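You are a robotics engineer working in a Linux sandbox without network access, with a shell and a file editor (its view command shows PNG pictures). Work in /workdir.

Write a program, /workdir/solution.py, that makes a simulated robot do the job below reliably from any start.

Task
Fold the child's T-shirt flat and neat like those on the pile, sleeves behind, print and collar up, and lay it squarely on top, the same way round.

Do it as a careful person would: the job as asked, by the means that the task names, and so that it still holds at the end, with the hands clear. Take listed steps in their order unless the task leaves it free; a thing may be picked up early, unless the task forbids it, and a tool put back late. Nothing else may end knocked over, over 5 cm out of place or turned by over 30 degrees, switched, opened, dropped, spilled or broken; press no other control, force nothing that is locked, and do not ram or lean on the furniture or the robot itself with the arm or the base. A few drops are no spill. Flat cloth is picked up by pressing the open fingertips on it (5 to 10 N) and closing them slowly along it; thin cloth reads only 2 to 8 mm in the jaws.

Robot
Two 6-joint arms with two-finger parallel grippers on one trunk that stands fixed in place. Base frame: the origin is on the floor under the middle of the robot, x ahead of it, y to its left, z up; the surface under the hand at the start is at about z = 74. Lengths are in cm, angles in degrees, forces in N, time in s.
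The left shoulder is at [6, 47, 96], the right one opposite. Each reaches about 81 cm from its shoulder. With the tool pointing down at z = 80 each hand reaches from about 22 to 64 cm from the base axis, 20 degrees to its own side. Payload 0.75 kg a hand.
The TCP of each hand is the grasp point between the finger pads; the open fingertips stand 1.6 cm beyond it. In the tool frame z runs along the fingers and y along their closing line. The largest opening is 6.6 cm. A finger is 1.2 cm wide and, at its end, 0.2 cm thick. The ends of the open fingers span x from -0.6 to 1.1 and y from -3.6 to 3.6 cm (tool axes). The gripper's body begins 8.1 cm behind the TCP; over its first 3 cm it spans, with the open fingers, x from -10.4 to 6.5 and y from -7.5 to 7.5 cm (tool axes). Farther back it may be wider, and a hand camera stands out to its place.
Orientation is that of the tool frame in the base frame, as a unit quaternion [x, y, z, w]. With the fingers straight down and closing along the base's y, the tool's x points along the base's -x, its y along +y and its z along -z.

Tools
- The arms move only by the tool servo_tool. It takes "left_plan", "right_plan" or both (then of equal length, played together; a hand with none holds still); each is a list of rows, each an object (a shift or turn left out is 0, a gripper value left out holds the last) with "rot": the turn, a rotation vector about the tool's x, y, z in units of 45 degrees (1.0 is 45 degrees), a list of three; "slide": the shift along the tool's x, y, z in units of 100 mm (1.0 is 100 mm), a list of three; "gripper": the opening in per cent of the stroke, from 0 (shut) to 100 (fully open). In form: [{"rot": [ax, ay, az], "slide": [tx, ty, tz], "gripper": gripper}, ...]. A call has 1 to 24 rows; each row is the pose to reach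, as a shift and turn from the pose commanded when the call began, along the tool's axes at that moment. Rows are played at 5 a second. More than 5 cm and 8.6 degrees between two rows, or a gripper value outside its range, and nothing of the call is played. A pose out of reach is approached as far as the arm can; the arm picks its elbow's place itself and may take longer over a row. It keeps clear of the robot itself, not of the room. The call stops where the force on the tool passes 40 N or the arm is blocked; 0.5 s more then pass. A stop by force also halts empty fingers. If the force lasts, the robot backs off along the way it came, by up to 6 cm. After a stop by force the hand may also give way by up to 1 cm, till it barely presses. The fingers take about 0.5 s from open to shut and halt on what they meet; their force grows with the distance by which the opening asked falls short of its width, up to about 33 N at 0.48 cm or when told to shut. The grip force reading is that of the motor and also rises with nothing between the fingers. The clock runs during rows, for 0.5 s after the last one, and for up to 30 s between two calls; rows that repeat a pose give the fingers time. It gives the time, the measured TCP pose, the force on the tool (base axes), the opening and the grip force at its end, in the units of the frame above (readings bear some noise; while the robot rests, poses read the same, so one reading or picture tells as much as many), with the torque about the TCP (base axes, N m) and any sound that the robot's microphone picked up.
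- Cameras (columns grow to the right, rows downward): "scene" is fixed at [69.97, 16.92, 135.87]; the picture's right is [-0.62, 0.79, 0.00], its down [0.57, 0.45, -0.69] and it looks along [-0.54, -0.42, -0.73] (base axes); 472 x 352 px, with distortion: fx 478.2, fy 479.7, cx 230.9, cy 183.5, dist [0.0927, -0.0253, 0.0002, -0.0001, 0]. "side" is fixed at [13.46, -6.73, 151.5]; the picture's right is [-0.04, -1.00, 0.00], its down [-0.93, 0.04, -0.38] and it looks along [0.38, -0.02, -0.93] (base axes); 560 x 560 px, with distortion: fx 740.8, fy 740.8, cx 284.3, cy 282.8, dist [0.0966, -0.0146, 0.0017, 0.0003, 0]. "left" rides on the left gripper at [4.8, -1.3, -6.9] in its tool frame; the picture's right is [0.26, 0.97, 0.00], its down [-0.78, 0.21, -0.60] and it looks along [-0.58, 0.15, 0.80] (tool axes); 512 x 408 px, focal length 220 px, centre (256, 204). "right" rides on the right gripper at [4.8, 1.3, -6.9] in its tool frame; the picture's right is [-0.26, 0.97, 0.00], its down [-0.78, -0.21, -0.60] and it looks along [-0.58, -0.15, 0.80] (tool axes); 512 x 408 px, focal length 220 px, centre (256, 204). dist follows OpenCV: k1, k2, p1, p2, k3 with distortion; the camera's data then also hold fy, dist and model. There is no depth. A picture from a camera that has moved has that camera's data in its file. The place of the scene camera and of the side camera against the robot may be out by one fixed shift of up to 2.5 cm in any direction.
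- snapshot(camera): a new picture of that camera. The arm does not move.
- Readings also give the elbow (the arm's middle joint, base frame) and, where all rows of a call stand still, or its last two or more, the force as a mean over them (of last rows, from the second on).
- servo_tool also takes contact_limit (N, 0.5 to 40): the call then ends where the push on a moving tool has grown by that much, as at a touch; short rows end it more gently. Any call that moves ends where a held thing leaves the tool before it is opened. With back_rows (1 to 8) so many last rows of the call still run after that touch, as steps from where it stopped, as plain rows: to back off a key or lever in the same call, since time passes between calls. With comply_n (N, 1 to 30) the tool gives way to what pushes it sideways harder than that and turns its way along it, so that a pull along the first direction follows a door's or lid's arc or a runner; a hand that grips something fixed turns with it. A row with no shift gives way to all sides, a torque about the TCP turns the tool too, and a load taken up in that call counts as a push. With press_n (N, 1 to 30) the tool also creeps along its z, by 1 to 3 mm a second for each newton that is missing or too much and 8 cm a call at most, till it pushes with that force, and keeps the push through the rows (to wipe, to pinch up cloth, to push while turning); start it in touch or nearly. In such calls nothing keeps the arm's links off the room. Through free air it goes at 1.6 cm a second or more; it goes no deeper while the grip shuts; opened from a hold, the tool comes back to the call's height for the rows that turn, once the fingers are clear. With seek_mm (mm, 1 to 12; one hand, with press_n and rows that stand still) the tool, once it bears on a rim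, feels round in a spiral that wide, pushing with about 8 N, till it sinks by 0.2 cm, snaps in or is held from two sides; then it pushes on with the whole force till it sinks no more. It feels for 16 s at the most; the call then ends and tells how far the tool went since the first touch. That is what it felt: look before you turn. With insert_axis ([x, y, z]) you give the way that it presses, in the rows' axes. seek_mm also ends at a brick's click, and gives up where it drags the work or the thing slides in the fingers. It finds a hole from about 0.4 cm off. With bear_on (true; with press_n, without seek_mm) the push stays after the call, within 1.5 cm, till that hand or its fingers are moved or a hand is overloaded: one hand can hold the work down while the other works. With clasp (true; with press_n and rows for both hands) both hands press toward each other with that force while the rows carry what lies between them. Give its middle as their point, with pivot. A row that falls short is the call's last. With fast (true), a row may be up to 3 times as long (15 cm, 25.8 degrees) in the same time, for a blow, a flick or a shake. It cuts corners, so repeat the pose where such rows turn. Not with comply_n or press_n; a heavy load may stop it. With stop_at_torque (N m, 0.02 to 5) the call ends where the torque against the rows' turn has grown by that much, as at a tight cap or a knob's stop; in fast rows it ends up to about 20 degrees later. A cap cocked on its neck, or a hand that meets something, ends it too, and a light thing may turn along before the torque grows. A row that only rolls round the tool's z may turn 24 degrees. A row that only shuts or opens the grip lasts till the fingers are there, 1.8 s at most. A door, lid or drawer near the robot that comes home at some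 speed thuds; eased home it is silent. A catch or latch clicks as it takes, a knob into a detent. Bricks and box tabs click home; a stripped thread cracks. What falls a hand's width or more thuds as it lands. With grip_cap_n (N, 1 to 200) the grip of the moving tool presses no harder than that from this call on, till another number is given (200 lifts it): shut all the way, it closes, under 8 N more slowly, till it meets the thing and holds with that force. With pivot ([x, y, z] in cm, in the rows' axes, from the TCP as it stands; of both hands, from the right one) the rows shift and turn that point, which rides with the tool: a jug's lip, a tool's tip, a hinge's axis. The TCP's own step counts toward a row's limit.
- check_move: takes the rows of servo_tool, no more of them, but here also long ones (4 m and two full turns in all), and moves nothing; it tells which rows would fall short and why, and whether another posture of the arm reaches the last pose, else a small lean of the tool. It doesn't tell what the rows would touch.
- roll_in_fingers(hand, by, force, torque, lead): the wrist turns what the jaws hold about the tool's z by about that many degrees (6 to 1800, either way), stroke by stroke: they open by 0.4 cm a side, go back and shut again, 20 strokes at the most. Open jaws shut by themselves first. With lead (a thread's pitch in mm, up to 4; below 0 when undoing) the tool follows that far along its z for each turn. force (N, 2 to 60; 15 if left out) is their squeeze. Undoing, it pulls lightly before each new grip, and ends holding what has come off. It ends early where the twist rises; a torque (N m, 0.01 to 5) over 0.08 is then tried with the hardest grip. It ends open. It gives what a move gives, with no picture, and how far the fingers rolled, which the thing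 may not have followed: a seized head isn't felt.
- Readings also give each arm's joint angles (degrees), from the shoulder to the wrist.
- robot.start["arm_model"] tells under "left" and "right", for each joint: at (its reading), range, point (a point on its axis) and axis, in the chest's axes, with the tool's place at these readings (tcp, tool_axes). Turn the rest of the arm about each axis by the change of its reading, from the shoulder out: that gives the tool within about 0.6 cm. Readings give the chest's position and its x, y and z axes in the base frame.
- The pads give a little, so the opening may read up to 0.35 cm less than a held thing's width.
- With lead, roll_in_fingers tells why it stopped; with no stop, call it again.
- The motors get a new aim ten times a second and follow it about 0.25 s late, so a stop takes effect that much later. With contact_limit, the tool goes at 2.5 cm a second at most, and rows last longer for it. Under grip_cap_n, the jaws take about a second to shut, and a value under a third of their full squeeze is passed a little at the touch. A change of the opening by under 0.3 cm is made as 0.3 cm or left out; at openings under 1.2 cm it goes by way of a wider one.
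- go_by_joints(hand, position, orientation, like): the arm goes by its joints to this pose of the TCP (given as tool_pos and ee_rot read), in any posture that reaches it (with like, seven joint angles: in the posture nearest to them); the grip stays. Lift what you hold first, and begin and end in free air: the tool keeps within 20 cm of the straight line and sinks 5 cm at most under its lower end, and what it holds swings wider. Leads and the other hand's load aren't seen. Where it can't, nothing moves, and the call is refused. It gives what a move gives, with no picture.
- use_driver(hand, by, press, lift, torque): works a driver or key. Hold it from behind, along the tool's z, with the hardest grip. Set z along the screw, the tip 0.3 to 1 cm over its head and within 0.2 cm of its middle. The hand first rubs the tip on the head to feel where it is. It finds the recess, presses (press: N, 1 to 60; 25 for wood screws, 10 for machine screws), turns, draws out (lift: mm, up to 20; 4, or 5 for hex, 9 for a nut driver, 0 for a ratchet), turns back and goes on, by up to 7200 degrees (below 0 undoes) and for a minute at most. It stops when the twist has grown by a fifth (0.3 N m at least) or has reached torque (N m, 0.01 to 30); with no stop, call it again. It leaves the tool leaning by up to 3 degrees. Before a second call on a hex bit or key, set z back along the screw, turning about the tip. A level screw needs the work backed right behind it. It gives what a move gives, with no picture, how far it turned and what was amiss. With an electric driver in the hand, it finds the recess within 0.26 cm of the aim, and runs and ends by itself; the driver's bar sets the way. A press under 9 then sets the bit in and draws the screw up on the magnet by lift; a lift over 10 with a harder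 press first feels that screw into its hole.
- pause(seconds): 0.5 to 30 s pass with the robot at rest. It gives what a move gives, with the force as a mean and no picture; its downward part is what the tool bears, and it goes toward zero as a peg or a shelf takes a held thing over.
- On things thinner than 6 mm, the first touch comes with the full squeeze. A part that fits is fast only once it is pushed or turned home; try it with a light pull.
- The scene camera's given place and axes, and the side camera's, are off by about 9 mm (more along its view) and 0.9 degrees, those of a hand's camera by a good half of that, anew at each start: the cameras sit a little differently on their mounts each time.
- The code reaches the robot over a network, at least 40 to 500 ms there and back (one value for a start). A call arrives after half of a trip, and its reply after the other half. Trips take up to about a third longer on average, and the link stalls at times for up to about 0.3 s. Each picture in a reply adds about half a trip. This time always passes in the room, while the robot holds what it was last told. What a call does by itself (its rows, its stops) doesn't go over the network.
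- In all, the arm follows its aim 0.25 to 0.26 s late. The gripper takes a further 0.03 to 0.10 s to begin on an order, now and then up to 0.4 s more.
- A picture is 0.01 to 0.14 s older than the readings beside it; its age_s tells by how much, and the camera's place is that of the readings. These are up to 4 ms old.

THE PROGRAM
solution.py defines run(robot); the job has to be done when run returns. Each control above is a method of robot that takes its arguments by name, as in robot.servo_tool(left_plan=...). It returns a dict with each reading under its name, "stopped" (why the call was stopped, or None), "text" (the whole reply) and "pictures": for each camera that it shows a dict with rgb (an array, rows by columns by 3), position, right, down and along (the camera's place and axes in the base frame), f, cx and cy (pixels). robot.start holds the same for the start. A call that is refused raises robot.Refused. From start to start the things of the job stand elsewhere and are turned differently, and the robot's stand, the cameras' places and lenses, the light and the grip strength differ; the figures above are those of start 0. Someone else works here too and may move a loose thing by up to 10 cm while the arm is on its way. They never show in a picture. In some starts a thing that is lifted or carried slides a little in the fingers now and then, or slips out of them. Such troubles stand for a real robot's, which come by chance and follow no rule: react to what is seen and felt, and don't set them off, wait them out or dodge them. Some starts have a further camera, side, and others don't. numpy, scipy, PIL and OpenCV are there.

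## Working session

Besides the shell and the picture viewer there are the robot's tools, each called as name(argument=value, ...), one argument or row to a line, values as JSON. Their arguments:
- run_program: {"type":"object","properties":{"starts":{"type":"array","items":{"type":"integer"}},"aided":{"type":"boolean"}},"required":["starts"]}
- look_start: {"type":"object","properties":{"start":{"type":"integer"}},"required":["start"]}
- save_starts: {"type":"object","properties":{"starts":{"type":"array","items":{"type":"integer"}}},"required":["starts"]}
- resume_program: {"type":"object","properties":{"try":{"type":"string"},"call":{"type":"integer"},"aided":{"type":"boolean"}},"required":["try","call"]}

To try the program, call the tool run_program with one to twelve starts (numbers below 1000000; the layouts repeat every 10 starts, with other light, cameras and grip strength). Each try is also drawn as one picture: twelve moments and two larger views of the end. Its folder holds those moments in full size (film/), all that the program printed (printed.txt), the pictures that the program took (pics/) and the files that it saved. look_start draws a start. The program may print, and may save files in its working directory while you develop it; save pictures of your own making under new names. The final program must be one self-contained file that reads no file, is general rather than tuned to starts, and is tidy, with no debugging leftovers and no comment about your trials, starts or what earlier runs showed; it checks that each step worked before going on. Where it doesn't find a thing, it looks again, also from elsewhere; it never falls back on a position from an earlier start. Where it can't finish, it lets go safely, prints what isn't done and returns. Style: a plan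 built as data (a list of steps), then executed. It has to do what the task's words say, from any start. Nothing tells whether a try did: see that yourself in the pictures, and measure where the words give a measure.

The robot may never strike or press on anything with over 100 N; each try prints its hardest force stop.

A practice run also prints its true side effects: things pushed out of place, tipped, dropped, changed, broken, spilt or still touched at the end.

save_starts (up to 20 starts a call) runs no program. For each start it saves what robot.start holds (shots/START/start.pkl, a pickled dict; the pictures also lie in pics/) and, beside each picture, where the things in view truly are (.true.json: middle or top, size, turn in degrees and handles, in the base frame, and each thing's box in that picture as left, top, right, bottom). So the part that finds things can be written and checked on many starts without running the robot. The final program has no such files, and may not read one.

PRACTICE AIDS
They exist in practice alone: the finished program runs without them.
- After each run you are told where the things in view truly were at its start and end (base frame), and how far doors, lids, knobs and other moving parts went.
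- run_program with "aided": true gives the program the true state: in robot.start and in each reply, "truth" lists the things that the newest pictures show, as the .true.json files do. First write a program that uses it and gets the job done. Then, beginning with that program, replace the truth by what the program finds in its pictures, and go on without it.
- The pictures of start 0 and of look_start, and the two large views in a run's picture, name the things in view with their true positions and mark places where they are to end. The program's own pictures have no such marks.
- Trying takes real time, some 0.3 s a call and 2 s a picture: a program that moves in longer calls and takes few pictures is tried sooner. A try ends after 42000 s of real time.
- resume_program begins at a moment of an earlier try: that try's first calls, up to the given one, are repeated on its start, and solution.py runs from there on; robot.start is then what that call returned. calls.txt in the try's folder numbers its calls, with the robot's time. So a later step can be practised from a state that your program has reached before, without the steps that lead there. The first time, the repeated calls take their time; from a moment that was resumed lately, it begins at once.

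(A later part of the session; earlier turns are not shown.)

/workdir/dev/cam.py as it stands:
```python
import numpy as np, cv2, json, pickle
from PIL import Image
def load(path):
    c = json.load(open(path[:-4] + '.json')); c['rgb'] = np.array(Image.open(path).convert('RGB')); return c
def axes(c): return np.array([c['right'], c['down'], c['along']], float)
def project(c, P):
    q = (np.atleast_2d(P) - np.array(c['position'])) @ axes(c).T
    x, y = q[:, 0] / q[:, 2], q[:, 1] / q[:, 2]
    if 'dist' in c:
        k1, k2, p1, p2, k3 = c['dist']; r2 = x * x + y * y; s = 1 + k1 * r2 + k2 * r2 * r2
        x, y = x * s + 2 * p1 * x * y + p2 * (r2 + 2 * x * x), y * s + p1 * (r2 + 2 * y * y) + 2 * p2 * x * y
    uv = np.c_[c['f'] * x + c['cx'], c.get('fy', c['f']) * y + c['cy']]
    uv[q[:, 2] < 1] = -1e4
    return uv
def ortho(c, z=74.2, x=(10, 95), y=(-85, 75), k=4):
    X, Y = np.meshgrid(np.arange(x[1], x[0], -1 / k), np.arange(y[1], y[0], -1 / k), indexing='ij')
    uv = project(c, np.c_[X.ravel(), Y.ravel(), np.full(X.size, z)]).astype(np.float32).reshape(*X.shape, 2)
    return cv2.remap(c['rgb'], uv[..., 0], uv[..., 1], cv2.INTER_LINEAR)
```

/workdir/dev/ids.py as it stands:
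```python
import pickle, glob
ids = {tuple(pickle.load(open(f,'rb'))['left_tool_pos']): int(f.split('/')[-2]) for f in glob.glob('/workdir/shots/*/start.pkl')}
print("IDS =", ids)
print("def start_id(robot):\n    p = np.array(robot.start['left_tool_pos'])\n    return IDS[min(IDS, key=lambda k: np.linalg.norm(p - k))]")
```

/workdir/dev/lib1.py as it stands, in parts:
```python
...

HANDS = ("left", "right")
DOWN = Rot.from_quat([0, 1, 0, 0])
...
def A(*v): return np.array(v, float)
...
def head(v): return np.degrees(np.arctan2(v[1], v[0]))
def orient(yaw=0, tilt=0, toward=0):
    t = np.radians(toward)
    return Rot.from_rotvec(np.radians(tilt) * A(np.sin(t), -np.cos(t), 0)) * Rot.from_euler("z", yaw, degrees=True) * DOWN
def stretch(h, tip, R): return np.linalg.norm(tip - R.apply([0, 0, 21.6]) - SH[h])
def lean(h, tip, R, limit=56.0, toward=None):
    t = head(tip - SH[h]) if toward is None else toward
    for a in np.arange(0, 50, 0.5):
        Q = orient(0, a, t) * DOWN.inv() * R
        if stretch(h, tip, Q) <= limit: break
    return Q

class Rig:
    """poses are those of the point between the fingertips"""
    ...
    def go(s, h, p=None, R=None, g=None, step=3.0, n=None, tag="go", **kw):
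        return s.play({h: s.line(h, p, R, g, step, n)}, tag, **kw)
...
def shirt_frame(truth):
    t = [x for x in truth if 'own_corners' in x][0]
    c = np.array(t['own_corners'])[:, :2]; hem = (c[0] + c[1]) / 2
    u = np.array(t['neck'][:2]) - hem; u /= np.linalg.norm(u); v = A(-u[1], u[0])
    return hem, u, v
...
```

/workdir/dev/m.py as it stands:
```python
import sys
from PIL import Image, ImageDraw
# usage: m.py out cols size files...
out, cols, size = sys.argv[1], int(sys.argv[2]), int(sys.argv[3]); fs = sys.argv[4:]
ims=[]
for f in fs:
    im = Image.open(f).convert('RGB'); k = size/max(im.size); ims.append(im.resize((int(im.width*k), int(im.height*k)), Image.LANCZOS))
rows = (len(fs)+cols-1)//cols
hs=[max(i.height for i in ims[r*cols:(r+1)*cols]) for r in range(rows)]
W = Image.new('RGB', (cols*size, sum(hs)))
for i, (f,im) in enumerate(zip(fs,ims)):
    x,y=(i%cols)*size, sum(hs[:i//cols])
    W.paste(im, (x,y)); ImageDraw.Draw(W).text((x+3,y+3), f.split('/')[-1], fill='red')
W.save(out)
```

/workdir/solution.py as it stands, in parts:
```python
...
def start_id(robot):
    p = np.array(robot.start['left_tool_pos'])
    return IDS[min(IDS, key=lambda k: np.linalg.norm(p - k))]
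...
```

View /workdir/v/a.png

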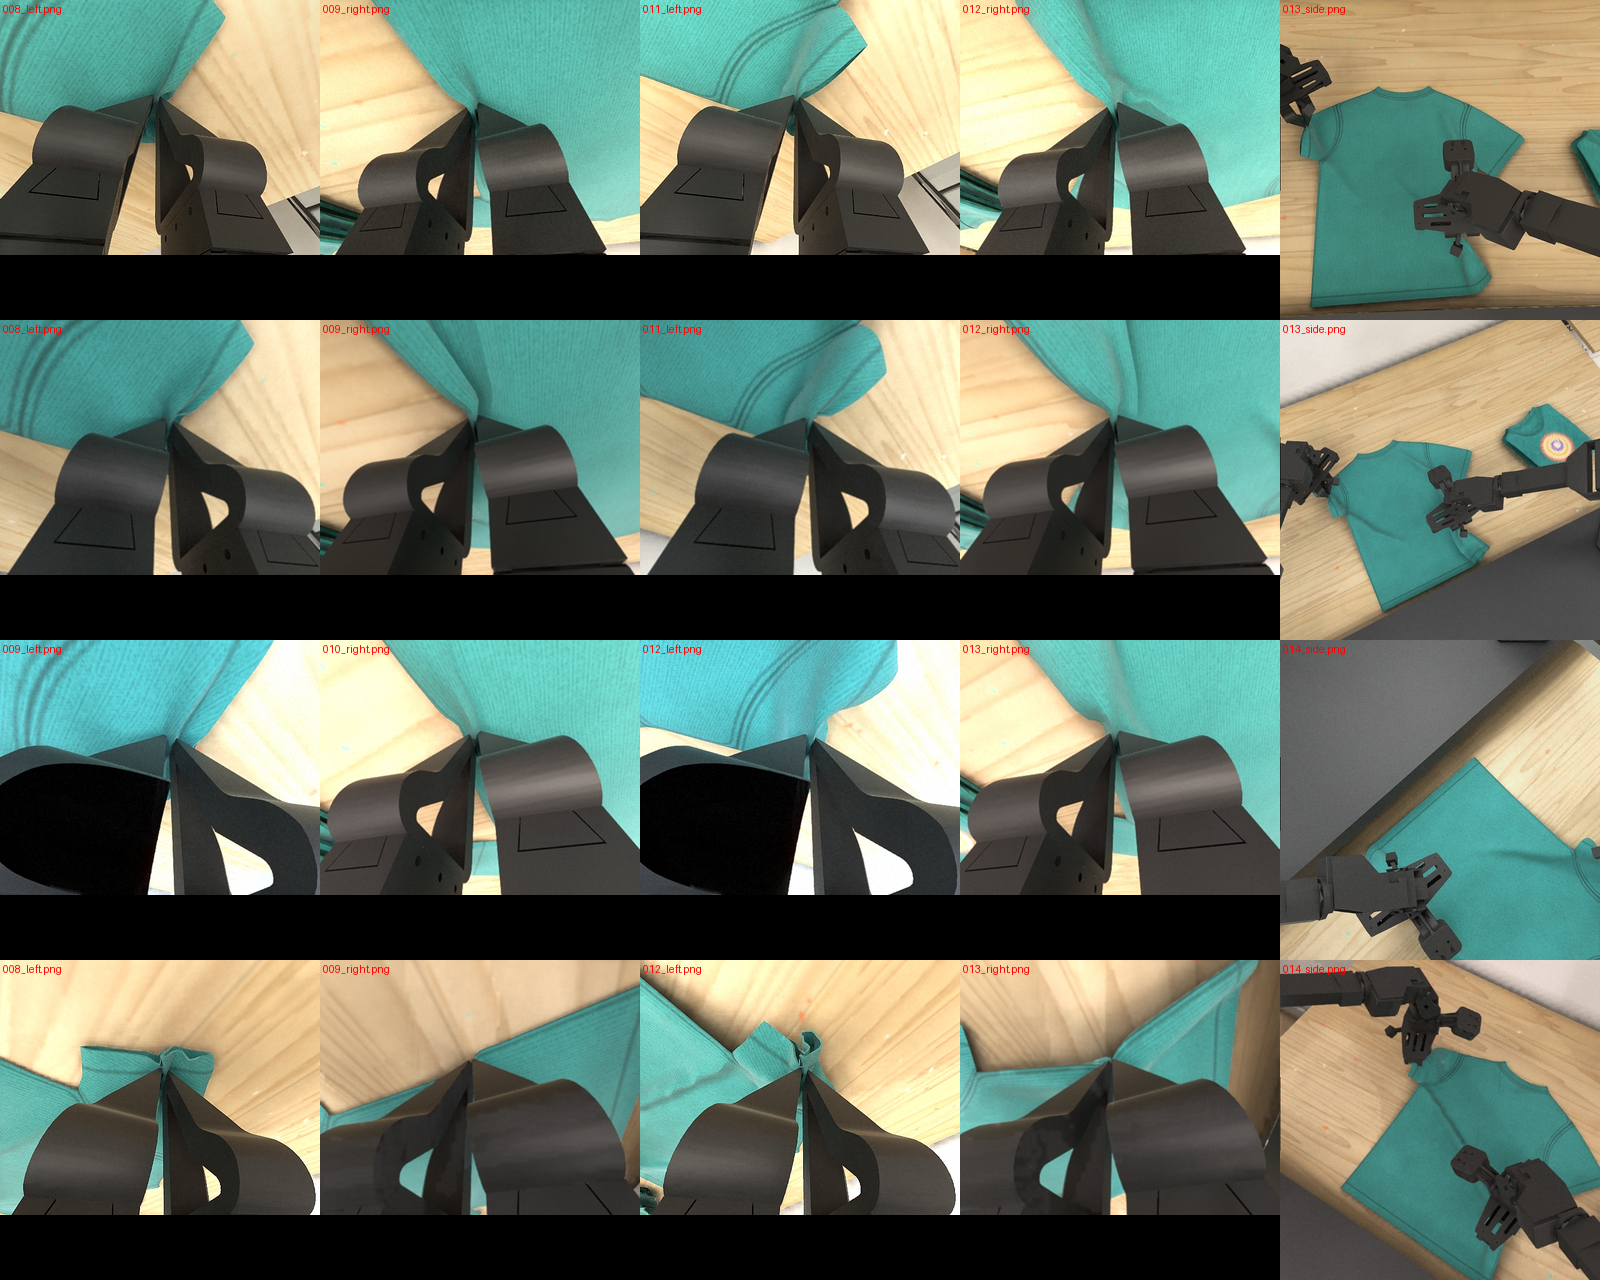

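View /workdir/v/b.png

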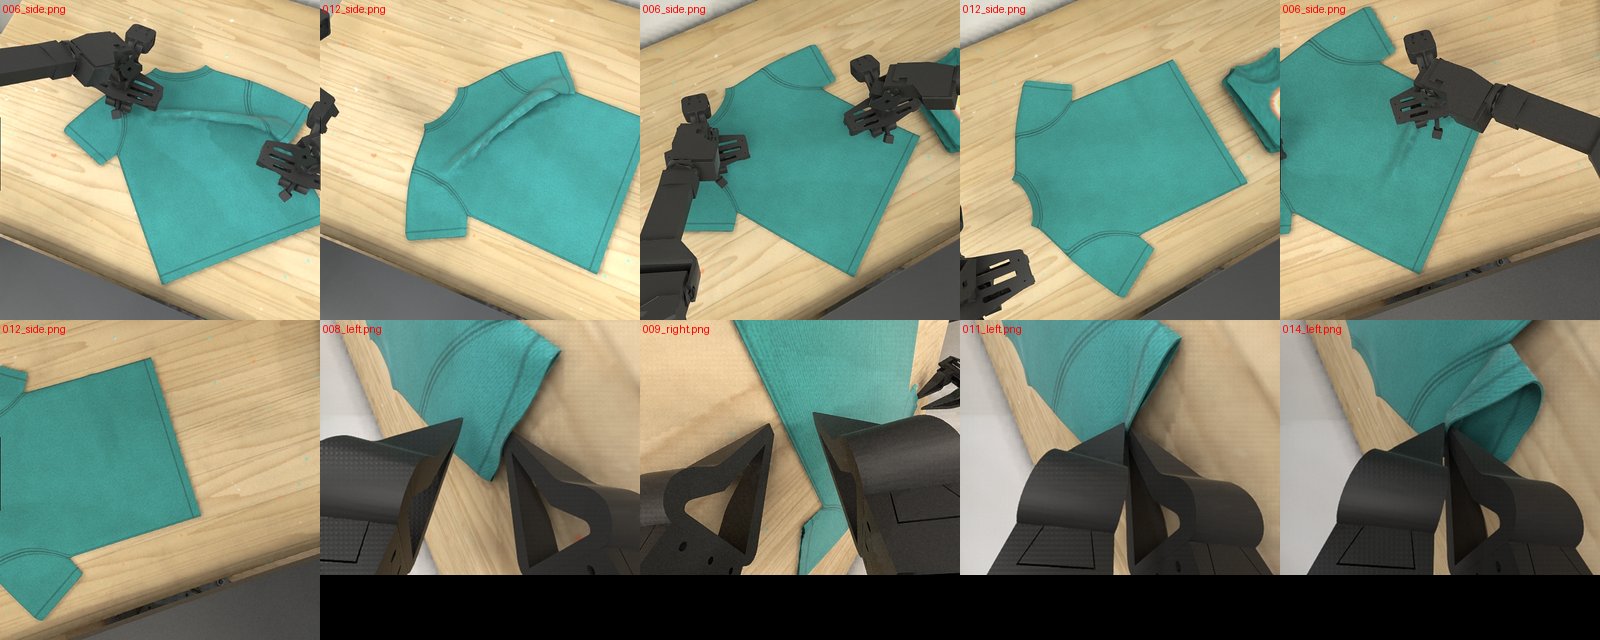

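```bash
cd /workdir/dev && python3 - <<'EOF'
s=open('lib1.py').read()
s=s.replace("HANDS = (","import builtins\ndef print(*a):\n    with open('log.txt', 'a') as f: builtins.print(*a, file=f)\nHANDS = (",1)
open('lib1.py','w').write(s)
EOF
cat > e4.py <<'EOF'
def run(robot):
    g = Rig(robot); rng = np.random.default_rng(start_id(robot)); data = []
    hem, u, v = shirt_frame(robot.start["truth"]); c = hem + 22 * u
    def keep(h):
        pic = robot.snapshot(camera=h)["pictures"][h]
        data.append(dict(hand=h, pic=pic, q=g.last[h + "_joint angles"], pos=g.last[h + "_tool_pos"], rot=g.last[h + "_ee_rot"], cmd=(g.cmd[h][0], g.cmd[h][1].as_quat()), width=g.last[h + "_grip_width"], force=g.last[h + "_force"]))
    for h, o, sgn in (("left", "right", 1), ("right", "left", -1)):
        g.go(o, [30, -sgn * 50, 100], orient(0), step=4.5)
        k = 0
        while k < 16:
            tip = A(rng.uniform(28, 64), sgn * rng.uniform(-12, 38), rng.uniform(84, 112) if k % 2 else rng.uniform(82, 92))
            yaw = head(c - tip[:2]) + rng.uniform(-50, 50)
            if abs(yaw + sgn * 30) > 130: continue
            R = lean(h, tip, orient(yaw, rng.uniform(-25, 5), yaw))
            if stretch(h, tip, R) > 56.5 or R.apply([0, 0, 1])[2] > -0.8: continue
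            cam = tip + R.apply([4.8, 0, -8.5]); look = R.apply([-0.4, 0, 0.92]); d = A(*c, 74) - cam
            if look @ d / np.linalg.norm(d) < 0.82: continue
            g.go(h, tip, R, 100 if k % 4 else 0, step=4.5); keep(h); k += 1
    pickle.dump(dict(data=data, start={k: v for k, v in robot.start.items()}), open("cal.pkl", "wb"))
EOF
(cat lib1.py; python3 ids.py; cat e4.py) > ../solution.py
```

```text
(no output)
```

run_program(
  starts=[0,2,4,6,13,19],
  aided=true,
)

```text
start 0: the program ran to its end; ended at 76 s after 66 calls; force stops 1, the hardest at 40 N; side effects: none; picture: runs/005_start0/film.png
truly, at the start (base frame, cm): teal class t-shirt middle [42.6, -0.9, 74.2], its own corners (two of the hem, then the upper outer ends) [[20.0, -18.2, 74.2], [19.0, 15.1, 74.2], [53.3, 24.7, 74.3], [54.8, -25.8, 74.3]], the middle of its top edge [62.9, -0.3, 74.2], 100% lying open; folded class t-shirt middle [41.8, -45.9, 77.1], turned -74.0 degrees; folded class t-shirt middle [42.8, -44.7, 75.0], turned -77.0 degrees
truly, at the end (base frame, cm): teal class t-shirt middle [42.7, -0.9, 74.2], its own corners (two of the hem, then the upper outer ends) [[19.9, -18.1, 74.2], [19.3, 15.2, 74.2], [53.1, 24.6, 74.3], [54.8, -25.8, 74.3]], the middle of its top edge [62.9, -0.3, 74.2], 100% lying open; folded class t-shirt middle [42.8, -44.7, 75.0], turned -77.0 degrees; folded class t-shirt middle [41.8, -45.9, 77.1], turned -74.0 degrees

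start 2: the program ran to its end; ended at 84 s after 66 calls; force stops 0; side effects: none; picture: runs/005_start2/film.png
truly, at the start (base frame, cm): teal class t-shirt middle [48.4, 10.5, 74.2], its own corners (two of the hem, then the upper outer ends) [[26.3, -7.4, 74.2], [24.3, 25.8, 74.2], [58.4, 36.4, 74.3], [61.3, -14.0, 74.3]], the middle of its top edge [68.7, 11.7, 74.2], 100% lying open; folded class t-shirt middle [43.3, -32.3, 77.1], turned -106.0 degrees; folded class t-shirt middle [44.3, -32.2, 75.0], turned -109.0 degrees
truly, at the end (base frame, cm): teal class t-shirt middle [48.4, 10.5, 74.2], its own corners (two of the hem, then the upper outer ends) [[26.3, -7.4, 74.2], [24.3, 25.8, 74.2], [58.4, 36.4, 74.3], [61.3, -14.0, 74.3]], the middle of its top edge [68.7, 11.7, 74.2], 100% lying open; folded class t-shirt middle [43.3, -32.3, 77.1], turned -106.0 degrees; folded class t-shirt middle [44.3, -32.2, 75.0], turned -109.0 degrees

start 4: the program ran to its end; ended at 91 s after 66 calls; force stops 0; side effects: none; picture: runs/005_start4/film.png
truly, at the start (base frame, cm): teal class t-shirt middle [47.2, 14.1, 74.2], its own corners (two of the hem, then the upper outer ends) [[27.6, -6.6, 74.2], [21.3, 26.1, 74.2], [53.7, 41.1, 74.3], [63.2, -8.5, 74.3]], the middle of its top edge [67.1, 18.0, 74.2], 100% lying open; folded class t-shirt middle [48.2, -34.6, 77.1], turned -62.0 degrees; folded class t-shirt middle [48.8, -34.2, 75.0], turned -65.0 degrees
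truly, at the end (base frame, cm): teal class t-shirt middle [47.2, 14.1, 74.2], its own corners (two of the hem, then the upper outer ends) [[27.6, -6.6, 74.2], [21.3, 26.1, 74.2], [53.7, 41.1, 74.3], [63.2, -8.5, 74.3]], the middle of its top edge [67.1, 18.0, 74.2], 100% lying open; folded class t-shirt middle [48.2, -34.6, 77.1], turned -62.0 degrees; folded class t-shirt middle [48.8, -34.2, 75.0], turned -65.0 degrees

start 6: the program ran to its end; ended at 94 s after 66 calls; force stops 0; side effects: none; picture: runs/005_start6/film.png
truly, at the start (base frame, cm): teal class t-shirt middle [46.0, -8.2, 74.2], its own corners (two of the hem, then the upper outer ends) [[23.5, -25.7, 74.2], [22.3, 7.6, 74.2], [56.6, 17.5, 74.3], [58.4, -33.0, 74.3]], the middle of its top edge [66.3, -7.4, 74.2], 100% lying open; folded class t-shirt middle [38.8, -52.4, 77.1], turned -70.0 degrees; folded class t-shirt middle [39.6, -51.4, 75.0], turned -73.0 degrees
truly, at the end (base frame, cm): teal class t-shirt middle [46.0, -8.2, 74.2], its own corners (two of the hem, then the upper outer ends) [[23.5, -25.7, 74.2], [22.3, 7.6, 74.2], [56.6, 17.5, 74.3], [58.4, -33.0, 74.3]], the middle of its top edge [66.3, -7.4, 74.2], 100% lying open; folded class t-shirt middle [38.8, -52.4, 77.1], turned -70.0 degrees; folded class t-shirt middle [39.6, -51.4, 75.0], turned -73.0 degrees

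start 13: the program ran to its end; ended at 90 s after 66 calls; force stops 0; side effects: none; picture: runs/005_start13/film.png
truly, at the start (base frame, cm): teal class t-shirt middle [45.1, 9.2, 74.2], its own corners (two of the hem, then the upper outer ends) [[24.0, -10.0, 74.2], [20.2, 23.1, 74.2], [53.7, 35.5, 74.3], [59.3, -14.6, 74.3]], the middle of its top edge [65.3, 11.4, 74.2], 100% lying open; folded class t-shirt middle [41.5, -40.5, 77.1], turned -104.0 degrees; folded class t-shirt middle [42.5, -40.6, 75.0], turned -107.0 degrees
truly, at the end (base frame, cm): teal class t-shirt middle [45.1, 9.2, 74.2], its own corners (two of the hem, then the upper outer ends) [[24.0, -10.0, 74.2], [20.2, 23.1, 74.2], [53.7, 35.5, 74.3], [59.3, -14.6, 74.3]], the middle of its top edge [65.3, 11.4, 74.2], 100% lying open

start 19: the program ran to its end; ended at 79 s after 66 calls; force stops 0; side effects: none; picture: runs/005_start19/film.png
truly, at the start (base frame, cm): teal class t-shirt middle [43.3, 3.6, 74.2], its own corners (two of the hem, then the upper outer ends) [[20.5, -13.4, 74.2], [19.9, 19.9, 74.2], [54.3, 29.1, 74.3], [55.2, -21.4, 74.3]], the middle of its top edge [63.6, 4.0, 74.2], 100% lying open; folded class t-shirt middle [39.6, -35.3, 77.1], turned -72.0 degrees; folded class t-shirt middle [40.6, -34.2, 75.0], turned -75.0 degrees
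truly, at the end (base frame, cm): teal class t-shirt middle [43.3, 3.6, 74.2], its own corners (two of the hem, then the upper outer ends) [[20.5, -13.4, 74.2], [19.9, 19.9, 74.2], [54.3, 29.1, 74.3], [55.2, -21.4, 74.3]], the middle of its top edge [63.6, 4.0, 74.2], 100% lying open
```

```bash
cd /workdir; ls runs/005_start0; grep -h -e STOP -e '!' runs/005*/log.txt | cut -c1-250 | head; python3 dev/m.py v/a.png 6 266 $(ls runs/005_start0/pics/*.png | tail -n +5 | head -30)
```

```text
cal.pkl
calls.txt
film
film.png
log.txt
pics
printed.txt
solution.py
[19] go real=5 t=46.0 STOP=stopped in row 3 (left hand): the force on the tool passed its limit at 40 N (the readings are from after the stop); the commanded pose is now the measured one
[25] go real=5 t=59.8 STOP=stopped in row 4 (left hand): the arm was blocked (hand on the other arm); the commanded pose is now the measured one
```

View /workdir/v/a.png

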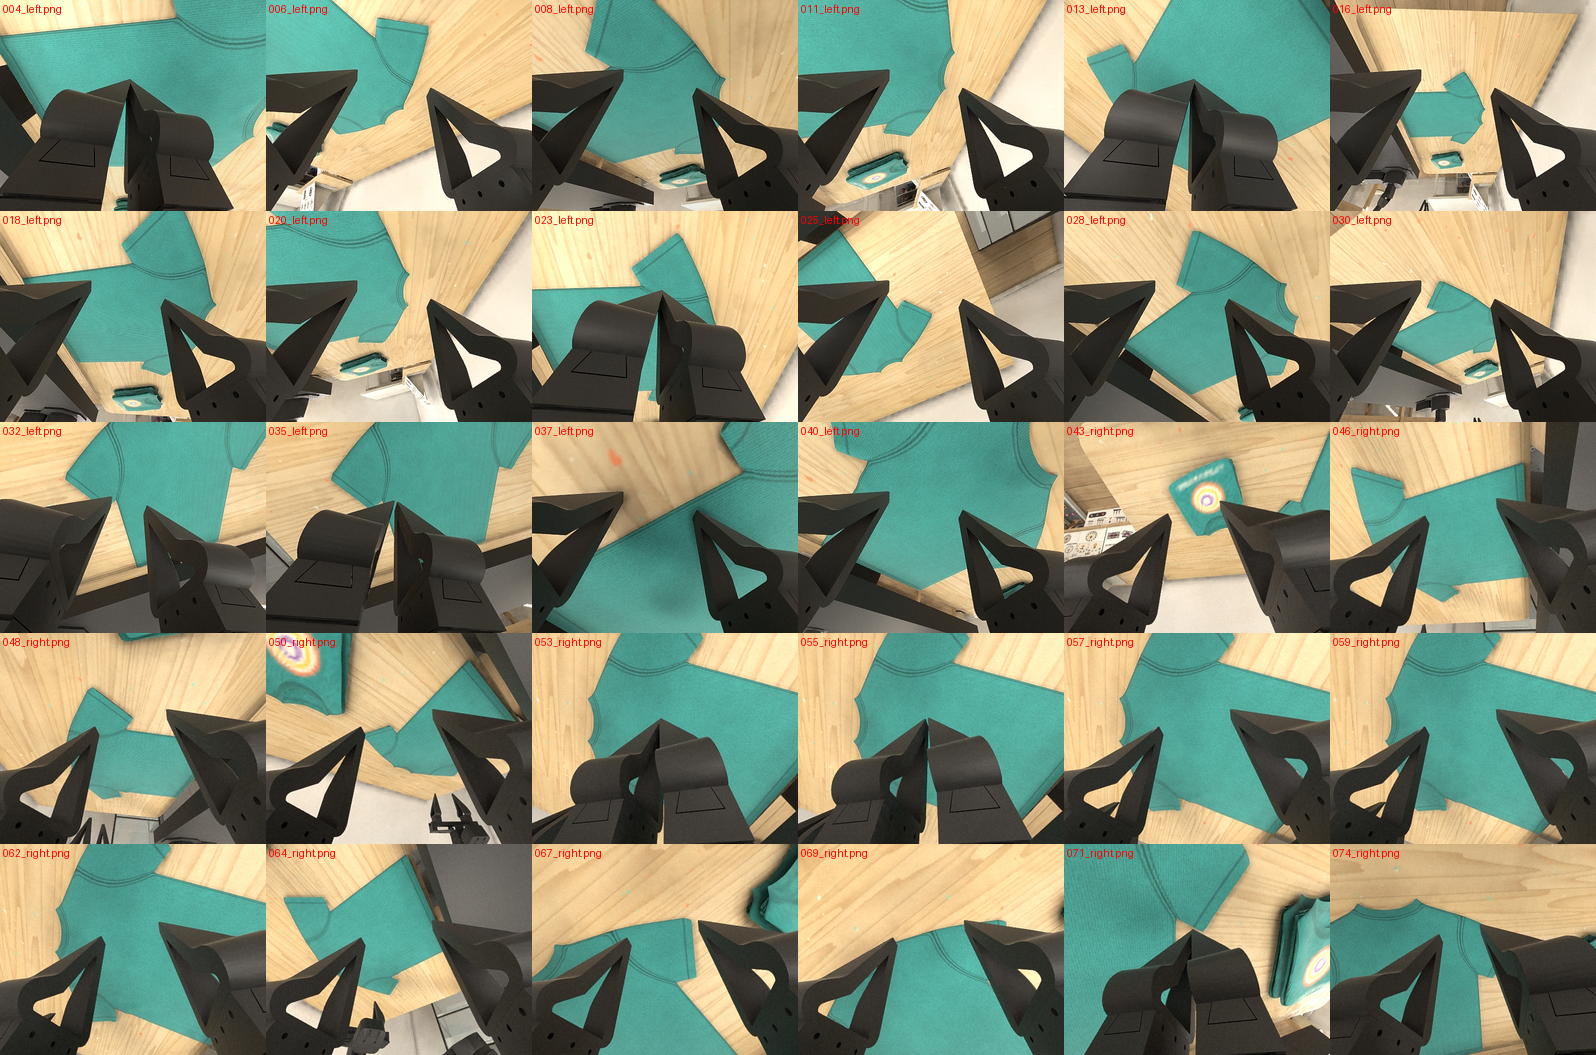

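```bash
cd /workdir/dev && cat > cal1.py <<'EOF'
from cam import *
from scipy.spatial.transform import Rotation as Rot
from scipy.optimize import least_squares
from scipy.spatial import cKDTree
from scipy import ndimage as ndi
def edges(rgb, step=3):
    im = cv2.GaussianBlur(rgb.astype(np.float32), (0, 0), 0.8)
    R, G, B = im[..., 0], im[..., 1], im[..., 2]
    t = (G - R) / (G + R + 20)
    m = ((t > 0.12) & (G > 55)).astype(np.uint8)
    m = cv2.morphologyEx(m, cv2.MORPH_OPEN, np.ones((3, 3)))
    out = []
    for c in cv2.findContours(m, cv2.RETR_EXTERNAL, cv2.CHAIN_APPROX_NONE)[0]:
        if cv2.contourArea(c) < 150: continue
        c = c[:, 0].astype(float); s = ndi.gaussian_filter1d(c, 2, axis=0, mode='wrap')
        d = np.roll(s, -1, 0) - np.roll(s, 1, 0); n = np.c_[-d[:, 1], d[:, 0]]; n /= np.linalg.norm(n, axis=1)[:, None] + 1e-9
        s, n = s[::step], n[::step]
        k = np.arange(-4, 4.1, 0.5)
        P = s[:, None] + k[None, :, None] * n[:, None]
        ok = (P[..., 0].min(1) > 1) & (P[..., 1].min(1) > 1) & (P[..., 0].max(1) < rgb.shape[1] - 2) & (P[..., 1].max(1) < rgb.shape[0] - 2)
        col = cv2.remap(im, P[..., 0].astype(np.float32), P[..., 1].astype(np.float32), cv2.INTER_LINEAR)
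        o = col[:, -1]; i = col[:, 0]
        ok &= (o[:, 0] > 0.8 * i[:, 1]) & (o[:, 0] > o[:, 2]) & (i[:, 1] > i[:, 0] * 1.2)
        r = col[..., 0] - col[..., 1]; f = np.clip((r - r[:, :1]) / (r[:, -1:] - r[:, :1] + 1e-6), 0, 1)
        off = 4.25 - f.sum(1) * 0.5
        out.append((s + off[:, None] * n)[ok])
    return np.vstack(out) if out else np.zeros((0, 2))
def rays(c, uv):
    if 'dist' in c:
        K = np.array([[c['f'], 0, c['cx']], [0, c['fy'], c['cy']], [0, 0, 1]])
        xy = cv2.undistortPoints(uv[:, None].astype(float), K, np.array(c['dist'], float))[:, 0]
    else: xy = (uv - [c['cx'], c['cy']]) / c['f']
    return np.c_[xy, np.ones(len(xy))]
def hit(p, M, r, z=74.25):
    d = r @ M; k = (z - p[2]) / np.minimum(d[:, 2], -1e-3)
    return p[:2] + d[:, :2] * k[:, None], k
def frame(truth):
    t = [x for x in truth if 'own_corners' in x][0]
    c = np.array(t['own_corners'])[:, :2]; hem = (c[0] + c[1]) / 2
    v = (c[1] - c[0]) + (c[2] - c[3]); v /= np.linalg.norm(v)
    return hem, np.array([v[1], -v[0]]), v
if __name__ == '__main__':
    im = np.full((520, 600, 3), 255, np.uint8); allp = []
    for s in range(20):
        c = pickle.load(open(f'../shots/{s}/start.pkl', 'rb'))['pictures']['side']
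        tr = json.load(open(f'../shots/{s}/pics/000_side.true.json'))['things']; hem, u, v = frame(tr)
        xy, _ = hit(np.array(c['position']), axes(c), rays(c, edges(c['rgb'], 1)))
        ab = np.c_[(xy - hem) @ u, (xy - hem) @ v]
        half = np.array([[0, 0], [0, 16.65], [26.3, 16.5], [25, 21], [34.55, 25.25], [41, 15.5], [44.5, 6], [43.4, 0]])
        poly = np.vstack([half, half[::-1] * [1, -1]]); D = np.vstack([np.linspace(a, b, 200) for a, b in zip(poly[:-1], poly[1:])]); T = cKDTree(D)
        def f(x): return (ab - [22, 0]) @ (Rot.from_euler('z', x[2]).as_matrix()[:2, :2].T * (1 + x[3])) + [22, 0] + x[:2]
        x = least_squares(lambda x: np.minimum(T.query(f(x))[0], 4), np.zeros(4), loss='cauchy', f_scale=0.4).x
        print(s, np.round(x, 3)); allp.append(f(x))
        for a, b in f(x): cv2.circle(im, (int(300 - b * 10), int(490 - a * 10)), 0, (0, 0, 0))
    for a, b in poly: cv2.circle(im, (int(300 - b * 10), int(490 - a * 10)), 3, (255, 0, 0))
    Image.fromarray(im).resize((1200, 1040)).save('../v/a.png')
EOF
python3 cal1.py | paste -sd' '
```

```text
0 [ 1.431 -0.613  0.012  0.017] 1 [ 1.394 -0.166  0.006  0.013] 2 [ 0.429 -0.001  0.007  0.016] 3 [1.511 0.279 0.005 0.018] 4 [-0.093 -1.164 -0.009  0.002] 5 [ 1.009  1.336 -0.     0.01 ] 6 [0.301 0.443 0.003 0.018] 7 [1.708 2.115 0.004 0.026] 8 [-0.984  0.228  0.007  0.023] 9 [-0.628  1.297 -0.014  0.018] 10 [ 1.425e+00 -1.505e+00  1.000e-03  9.000e-03] 11 [ 2.909  0.434 -0.006  0.022] 12 [-0.996 -0.205 -0.005  0.025] 13 [-0.126 -0.827 -0.004  0.018] 14 [0.728 1.761 0.004 0.019] 15 [-0.072  1.759 -0.     0.01 ] 16 [-0.332  1.676  0.003  0.011] 17 [ 0.596  0.289 -0.002  0.023] 18 [ 0.354 -0.671 -0.003  0.011] 19 [1.548e+00 1.128e+00 1.000e-03 6.000e-03]
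```

View /workdir/v/a.png

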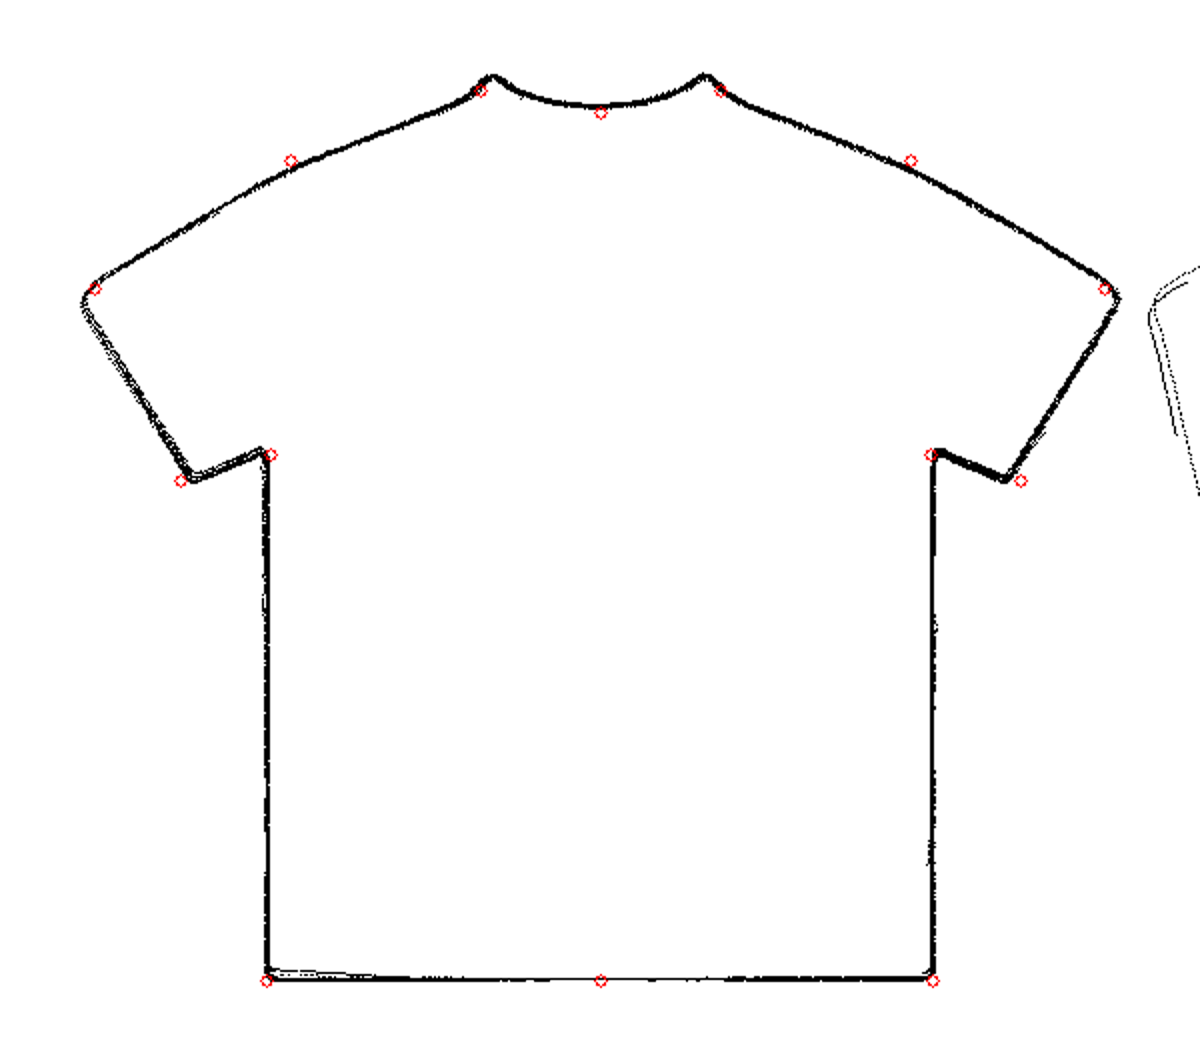

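```bash
cd /workdir/dev && cat > cal2.py <<'EOF'
from cal1 import *
import sys
half = np.array([[0, 0], [0, 16.65], [26.4, 16.65], [24.8, 20.25], [33.9, 25.8], [34.6,25.2], [40.3, 15.5], [43.8, 6.8], [45.1, 5.2], [44.1, 3.6], [43.6, 1.7], [43.5, 0]])
poly = np.vstack([half, half[::-1][1:] * [1, -1]])
D = np.vstack([np.linspace(a, b, 100) for a, b in zip(poly[:-1], poly[1:])]); N = np.vstack([np.tile(np.array([-(b - a)[1], (b - a)[0]]) / np.linalg.norm(b - a), (100, 1)) for a, b in zip(poly[:-1], poly[1:])]); T = cKDTree(D)
def res(p, M, r, fr):
    xy, k = hit(p, M, r); hem, u, v = fr
    ab = np.c_[(xy - hem) @ u, (xy - hem) @ v]; d, i = T.query(ab)
    s = np.sign(((ab - D[i]) * N[i]).sum(1))
    d2 = np.abs(((ab - D[i]) * N[i]).sum(1)); d = np.where(d < 0.3, d2, d)
    return s * np.minimum(d, 8) / np.clip(k / 25, 0.6, 9)
def prep(s):
    c = pickle.load(open(f'../runs/005_start{s}/cal.pkl', 'rb')); fr = frame(c['start']['truth'])
    for d in c['data']:
        pic = d['pic']; r = rays(pic, edges(pic['rgb'], 4)); xy, k = hit(pic['position'], axes(pic), r)
        ab = np.c_[(xy - fr[0]) @ fr[1], (xy - fr[0]) @ fr[2]]
        d['r'] = r[(k < 55) & (T.query(ab)[0] < 6)]
    return c, fr
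if __name__ == '__main__':
  for s in map(int, sys.argv[1:]):
    c, fr = prep(s)
    for d in c['data']:
        pic = d['pic']; p, M = pic['position'], axes(pic); r = d['r']; Rt = Rot.from_quat(d['rot'])
        if len(r) < 60: continue
        def f(x, sc): 
            e = res(p + x[3:], Rot.from_rotvec(x[:3], degrees=True).apply(M), r, fr) / sc
            return np.r_[np.sign(e) * np.sqrt(np.log1p(e * e)) * .5, x[:3] / 5, x[3:] / 0.8]
        x = np.zeros(6)
        for sc in (1.5, .5, .15): o = least_squares(f, x, args=(sc,)); x = o.x
        sd = np.sqrt(np.diag(np.linalg.inv(o.jac.T @ o.jac)))
        e = res(p + x[3:], Rot.from_rotvec(x[:3], degrees=True).apply(M), r, fr)
        if sd[:3].max() < 0.7: print(s, d['hand'][0], 'q', np.round(np.delete(d['q'], 2)).astype(int), 'rot base', np.round(x[:3], 1), 'tool', np.round(Rt.inv().apply(x[:3]), 1), 'dp', np.round(x[3:], 1), 'sd', np.round(sd[:3].max(), 1), 'med', np.round(np.median(abs(e)), 2))
EOF
python3 cal2.py 0 4
```

```text
0 l q [ 51  38  74  -4  69 -60] rot base [0.5 4.1 4.6] tool [ 4.3 -1.1 -4.3] dp [1.4 1.2 1. ] sd 0.2 med 0.01
0 l q [ 34  46  56   2  70 -98] rot base [-0.9  5.1  4.5] tool [ 3.3 -3.3 -5. ] dp [1.  0.9 0.5] sd 0.3 med 0.08
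0 l q [ 50  39  56 -19  67 -46] rot base [1.2 3.8 5.8] tool [ 4.1  2.9 -4.9] dp [0.4 0.3 1.2] sd 0.7 med 0.02
0 l q [60 45 56  6 60 82] rot base [2.7 5.2 4.3] tool [-4.3  2.  -5.6] dp [1.2 1.  1.1] sd 0.4 med 0.04
0 l q [ 40  36  64  -3  81 -74] rot base [-1.   4.1  4. ] tool [ 3.5 -2.6 -3.9] dp [1.1 1.3 0.4] sd 0.3 med 0.05
0 l q [ 33  42  56   4  61 -80] rot base [-1.2  5.2  3.6] tool [ 3.8 -1.4 -5. ] dp [0.8 1.3 0.6] sd 0.3 med 0.06
0 l q [ 42  42  56 -15  86 -65] rot base [-0.9  3.4  4.4] tool [ 4.  -1.7 -3.6] dp [1.  1.1 0.6] sd 0.4 med 0.04
0 l q [ 28  21  69  -4 104 -19] rot base [-0.3  3.6  3.4] tool [ 3.6  2.2 -2.6] dp [1.  1.  1.1] sd 0.4 med 0.04
0 l q [  40   30   73  -13   73 -101] rot base [-1.   4.2  4.8] tool [ 2.7 -4.  -4.4] dp [1.  1.1 0.2] sd 0.3 med 0.07
0 l q [  36   26   75    4   62 -175] rot base [-1.2  6.8  3.4] tool [-3.2 -5.  -5. ] dp [ 1.5  1.2 -0.2] sd 0.4 med 0.09
0 r q [ 53  17  96  -7  75 -33] rot base [ 2.8 -1.1  1.6] tool [ 1.3 -2.9 -1.4] dp [-0.6 -0.1  0.7] sd 0.2 med 0.05
0 r q [ 24  20  93   2  67 -90] rot base [ 1.9 -2.2  1.2] tool [ 2.7 -0.9 -1.3] dp [-0.1 -0.3  0.4] sd 0.3 med 0.04
0 r q [ 34 -11 121   1  65 -18] rot base [ 1.9 -2.8  0.9] tool [ 0.9 -3.2 -0.9] dp [-0.6  0.2 -0.2] sd 0.6 med 0.02
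0 r q [ 51  45  56 -21  83 -64] rot base [ 2.8 -1.3  1.8] tool [ 3.  -1.9 -0.7] dp [-0.9 -0.2  0.7] sd 0.4 med 0.02
0 r q [ 51  45  56 -21  83 -64] rot base [ 2.9 -1.3  1.8] tool [ 3.  -2.  -0.6] dp [-0.9 -0.3  0.7] sd 0.4 med 0.03
0 r q [ 51  46  56 -21  83 -64] rot base [ 2.7 -1.   1.7] tool [ 2.6 -2.  -0.7] dp [-0.7 -0.2  0.8] sd 0.4 med 0.04
0 r q [ 51  46  56 -21  83 -64] rot base [ 2.7 -1.   1.7] tool [ 2.6 -1.9 -0.7] dp [-0.8 -0.2  0.8] sd 0.4 med 0.03
0 r q [ 51  46  55 -21  84 -64] rot base [ 2.7 -1.   1.7] tool [ 2.6 -2.  -0.7] dp [-0.8 -0.2  0.8] sd 0.4 med 0.03
0 r q [ 55  18  72   3  98 -19] rot base [ 3.1 -0.8  1.2] tool [ 0.1 -3.1 -1.5] dp [-0.4 -0.5  1. ] sd 0.4 med 0.04
4 l q [ 43  41  56  -1  68 129] rot base [ 2.1 -2.5 -4.2] tool [ 1.7 -1.3  4.9] dp [-0.8 -0.8  0.1] sd 0.4 med 0.03
4 l q [ 39  32  70  -6  67 175] rot base [ 1.6 -1.8 -4.2] tool [1.7 0.6 4.5] dp [-0.2 -1.2  0.4] sd 0.5 med 0.04
4 l q [ 39  32  70  -6  67 175] rot base [ 1.6 -1.8 -4.2] tool [1.7 0.6 4.5] dp [-0.2 -1.1  0.4] sd 0.4 med 0.05
4 l q [ 37  51  16  -7 107 154] rot base [ 1.4 -1.4 -2.3] tool [ 1.8 -0.2  2.4] dp [-0.  -0.7  0.3] sd 0.7 med 0.03
4 l q [ 32  47  33  -9  94 175] rot base [ 0.8 -1.6 -3.4] tool [1.3 1.4 3.3] dp [-0.3 -0.5  0.5] sd 0.6 med 0.02
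4 l q [ 33  47  29  -9  97 176] rot base [ 1.8 -1.6 -2.7] tool [2.  0.7 2.9] dp [-0.2 -0.9  0.2] sd 0.5 med 0.04
4 l q [ 31   7  94   3 109  22] rot base [ 1.4 -2.5 -4. ] tool [-3.4 -2.7  2.3] dp [-0.1  0.   0.1] sd 0.6 med 0.02
4 l q [ 11  18  86  -6  94 -68] rot base [ 1.7 -1.8 -4.2] tool [-2.8  2.3  3.2] dp [ 1.  -0.2  0.1] sd 0.4 med 0.06
4 r q [55 42 56  2 77 26] rot base [-1.1  0.1  1.3] tool [ 0.8  0.7 -1.3] dp [ 0.7  0.  -0.6] sd 0.6 med 0.02
4 r q [58 25 57 19 76 54] rot base [-0.8 -0.   1.5] tool [ 0.9  0.7 -1.2] dp [ 1.   0.  -0.7] sd 0.6 med 0.02
4 r q [62 47 57 -2 52 67] rot base [-0.7 -0.3  1.4] tool [ 0.4  0.2 -1.6] dp [ 0.8 -0.3 -0.6] sd 0.4 med 0.04
4 r q [ 50  49  57 -13  54 -40] rot base [-1.5 -0.   1. ] tool [-0.3  1.  -1.5] dp [ 0.7  0.9 -0.5] sd 0.3 med 0.03
4 r q [56 43 56 29 61 46] rot base [-0.1 -0.2  1.5] tool [ 0.3  0.7 -1.4] dp [ 0.8 -0.1 -1. ] sd 0.6 med 0.01
4 r q [ 59  39  58 -20  86 -54] rot base [-1.5  0.2  1. ] tool [-0.4  1.1 -1.4] dp [ 0.7  0.6 -0.8] sd 0.2 med 0.05
4 r q [ 58  28  57 -23  81 -45] rot base [-1.3 -0.2  0.7] tool [ 0.   0.8 -1.2] dp [ 0.7  0.4 -0.6] sd 0.4 med 0.03
```

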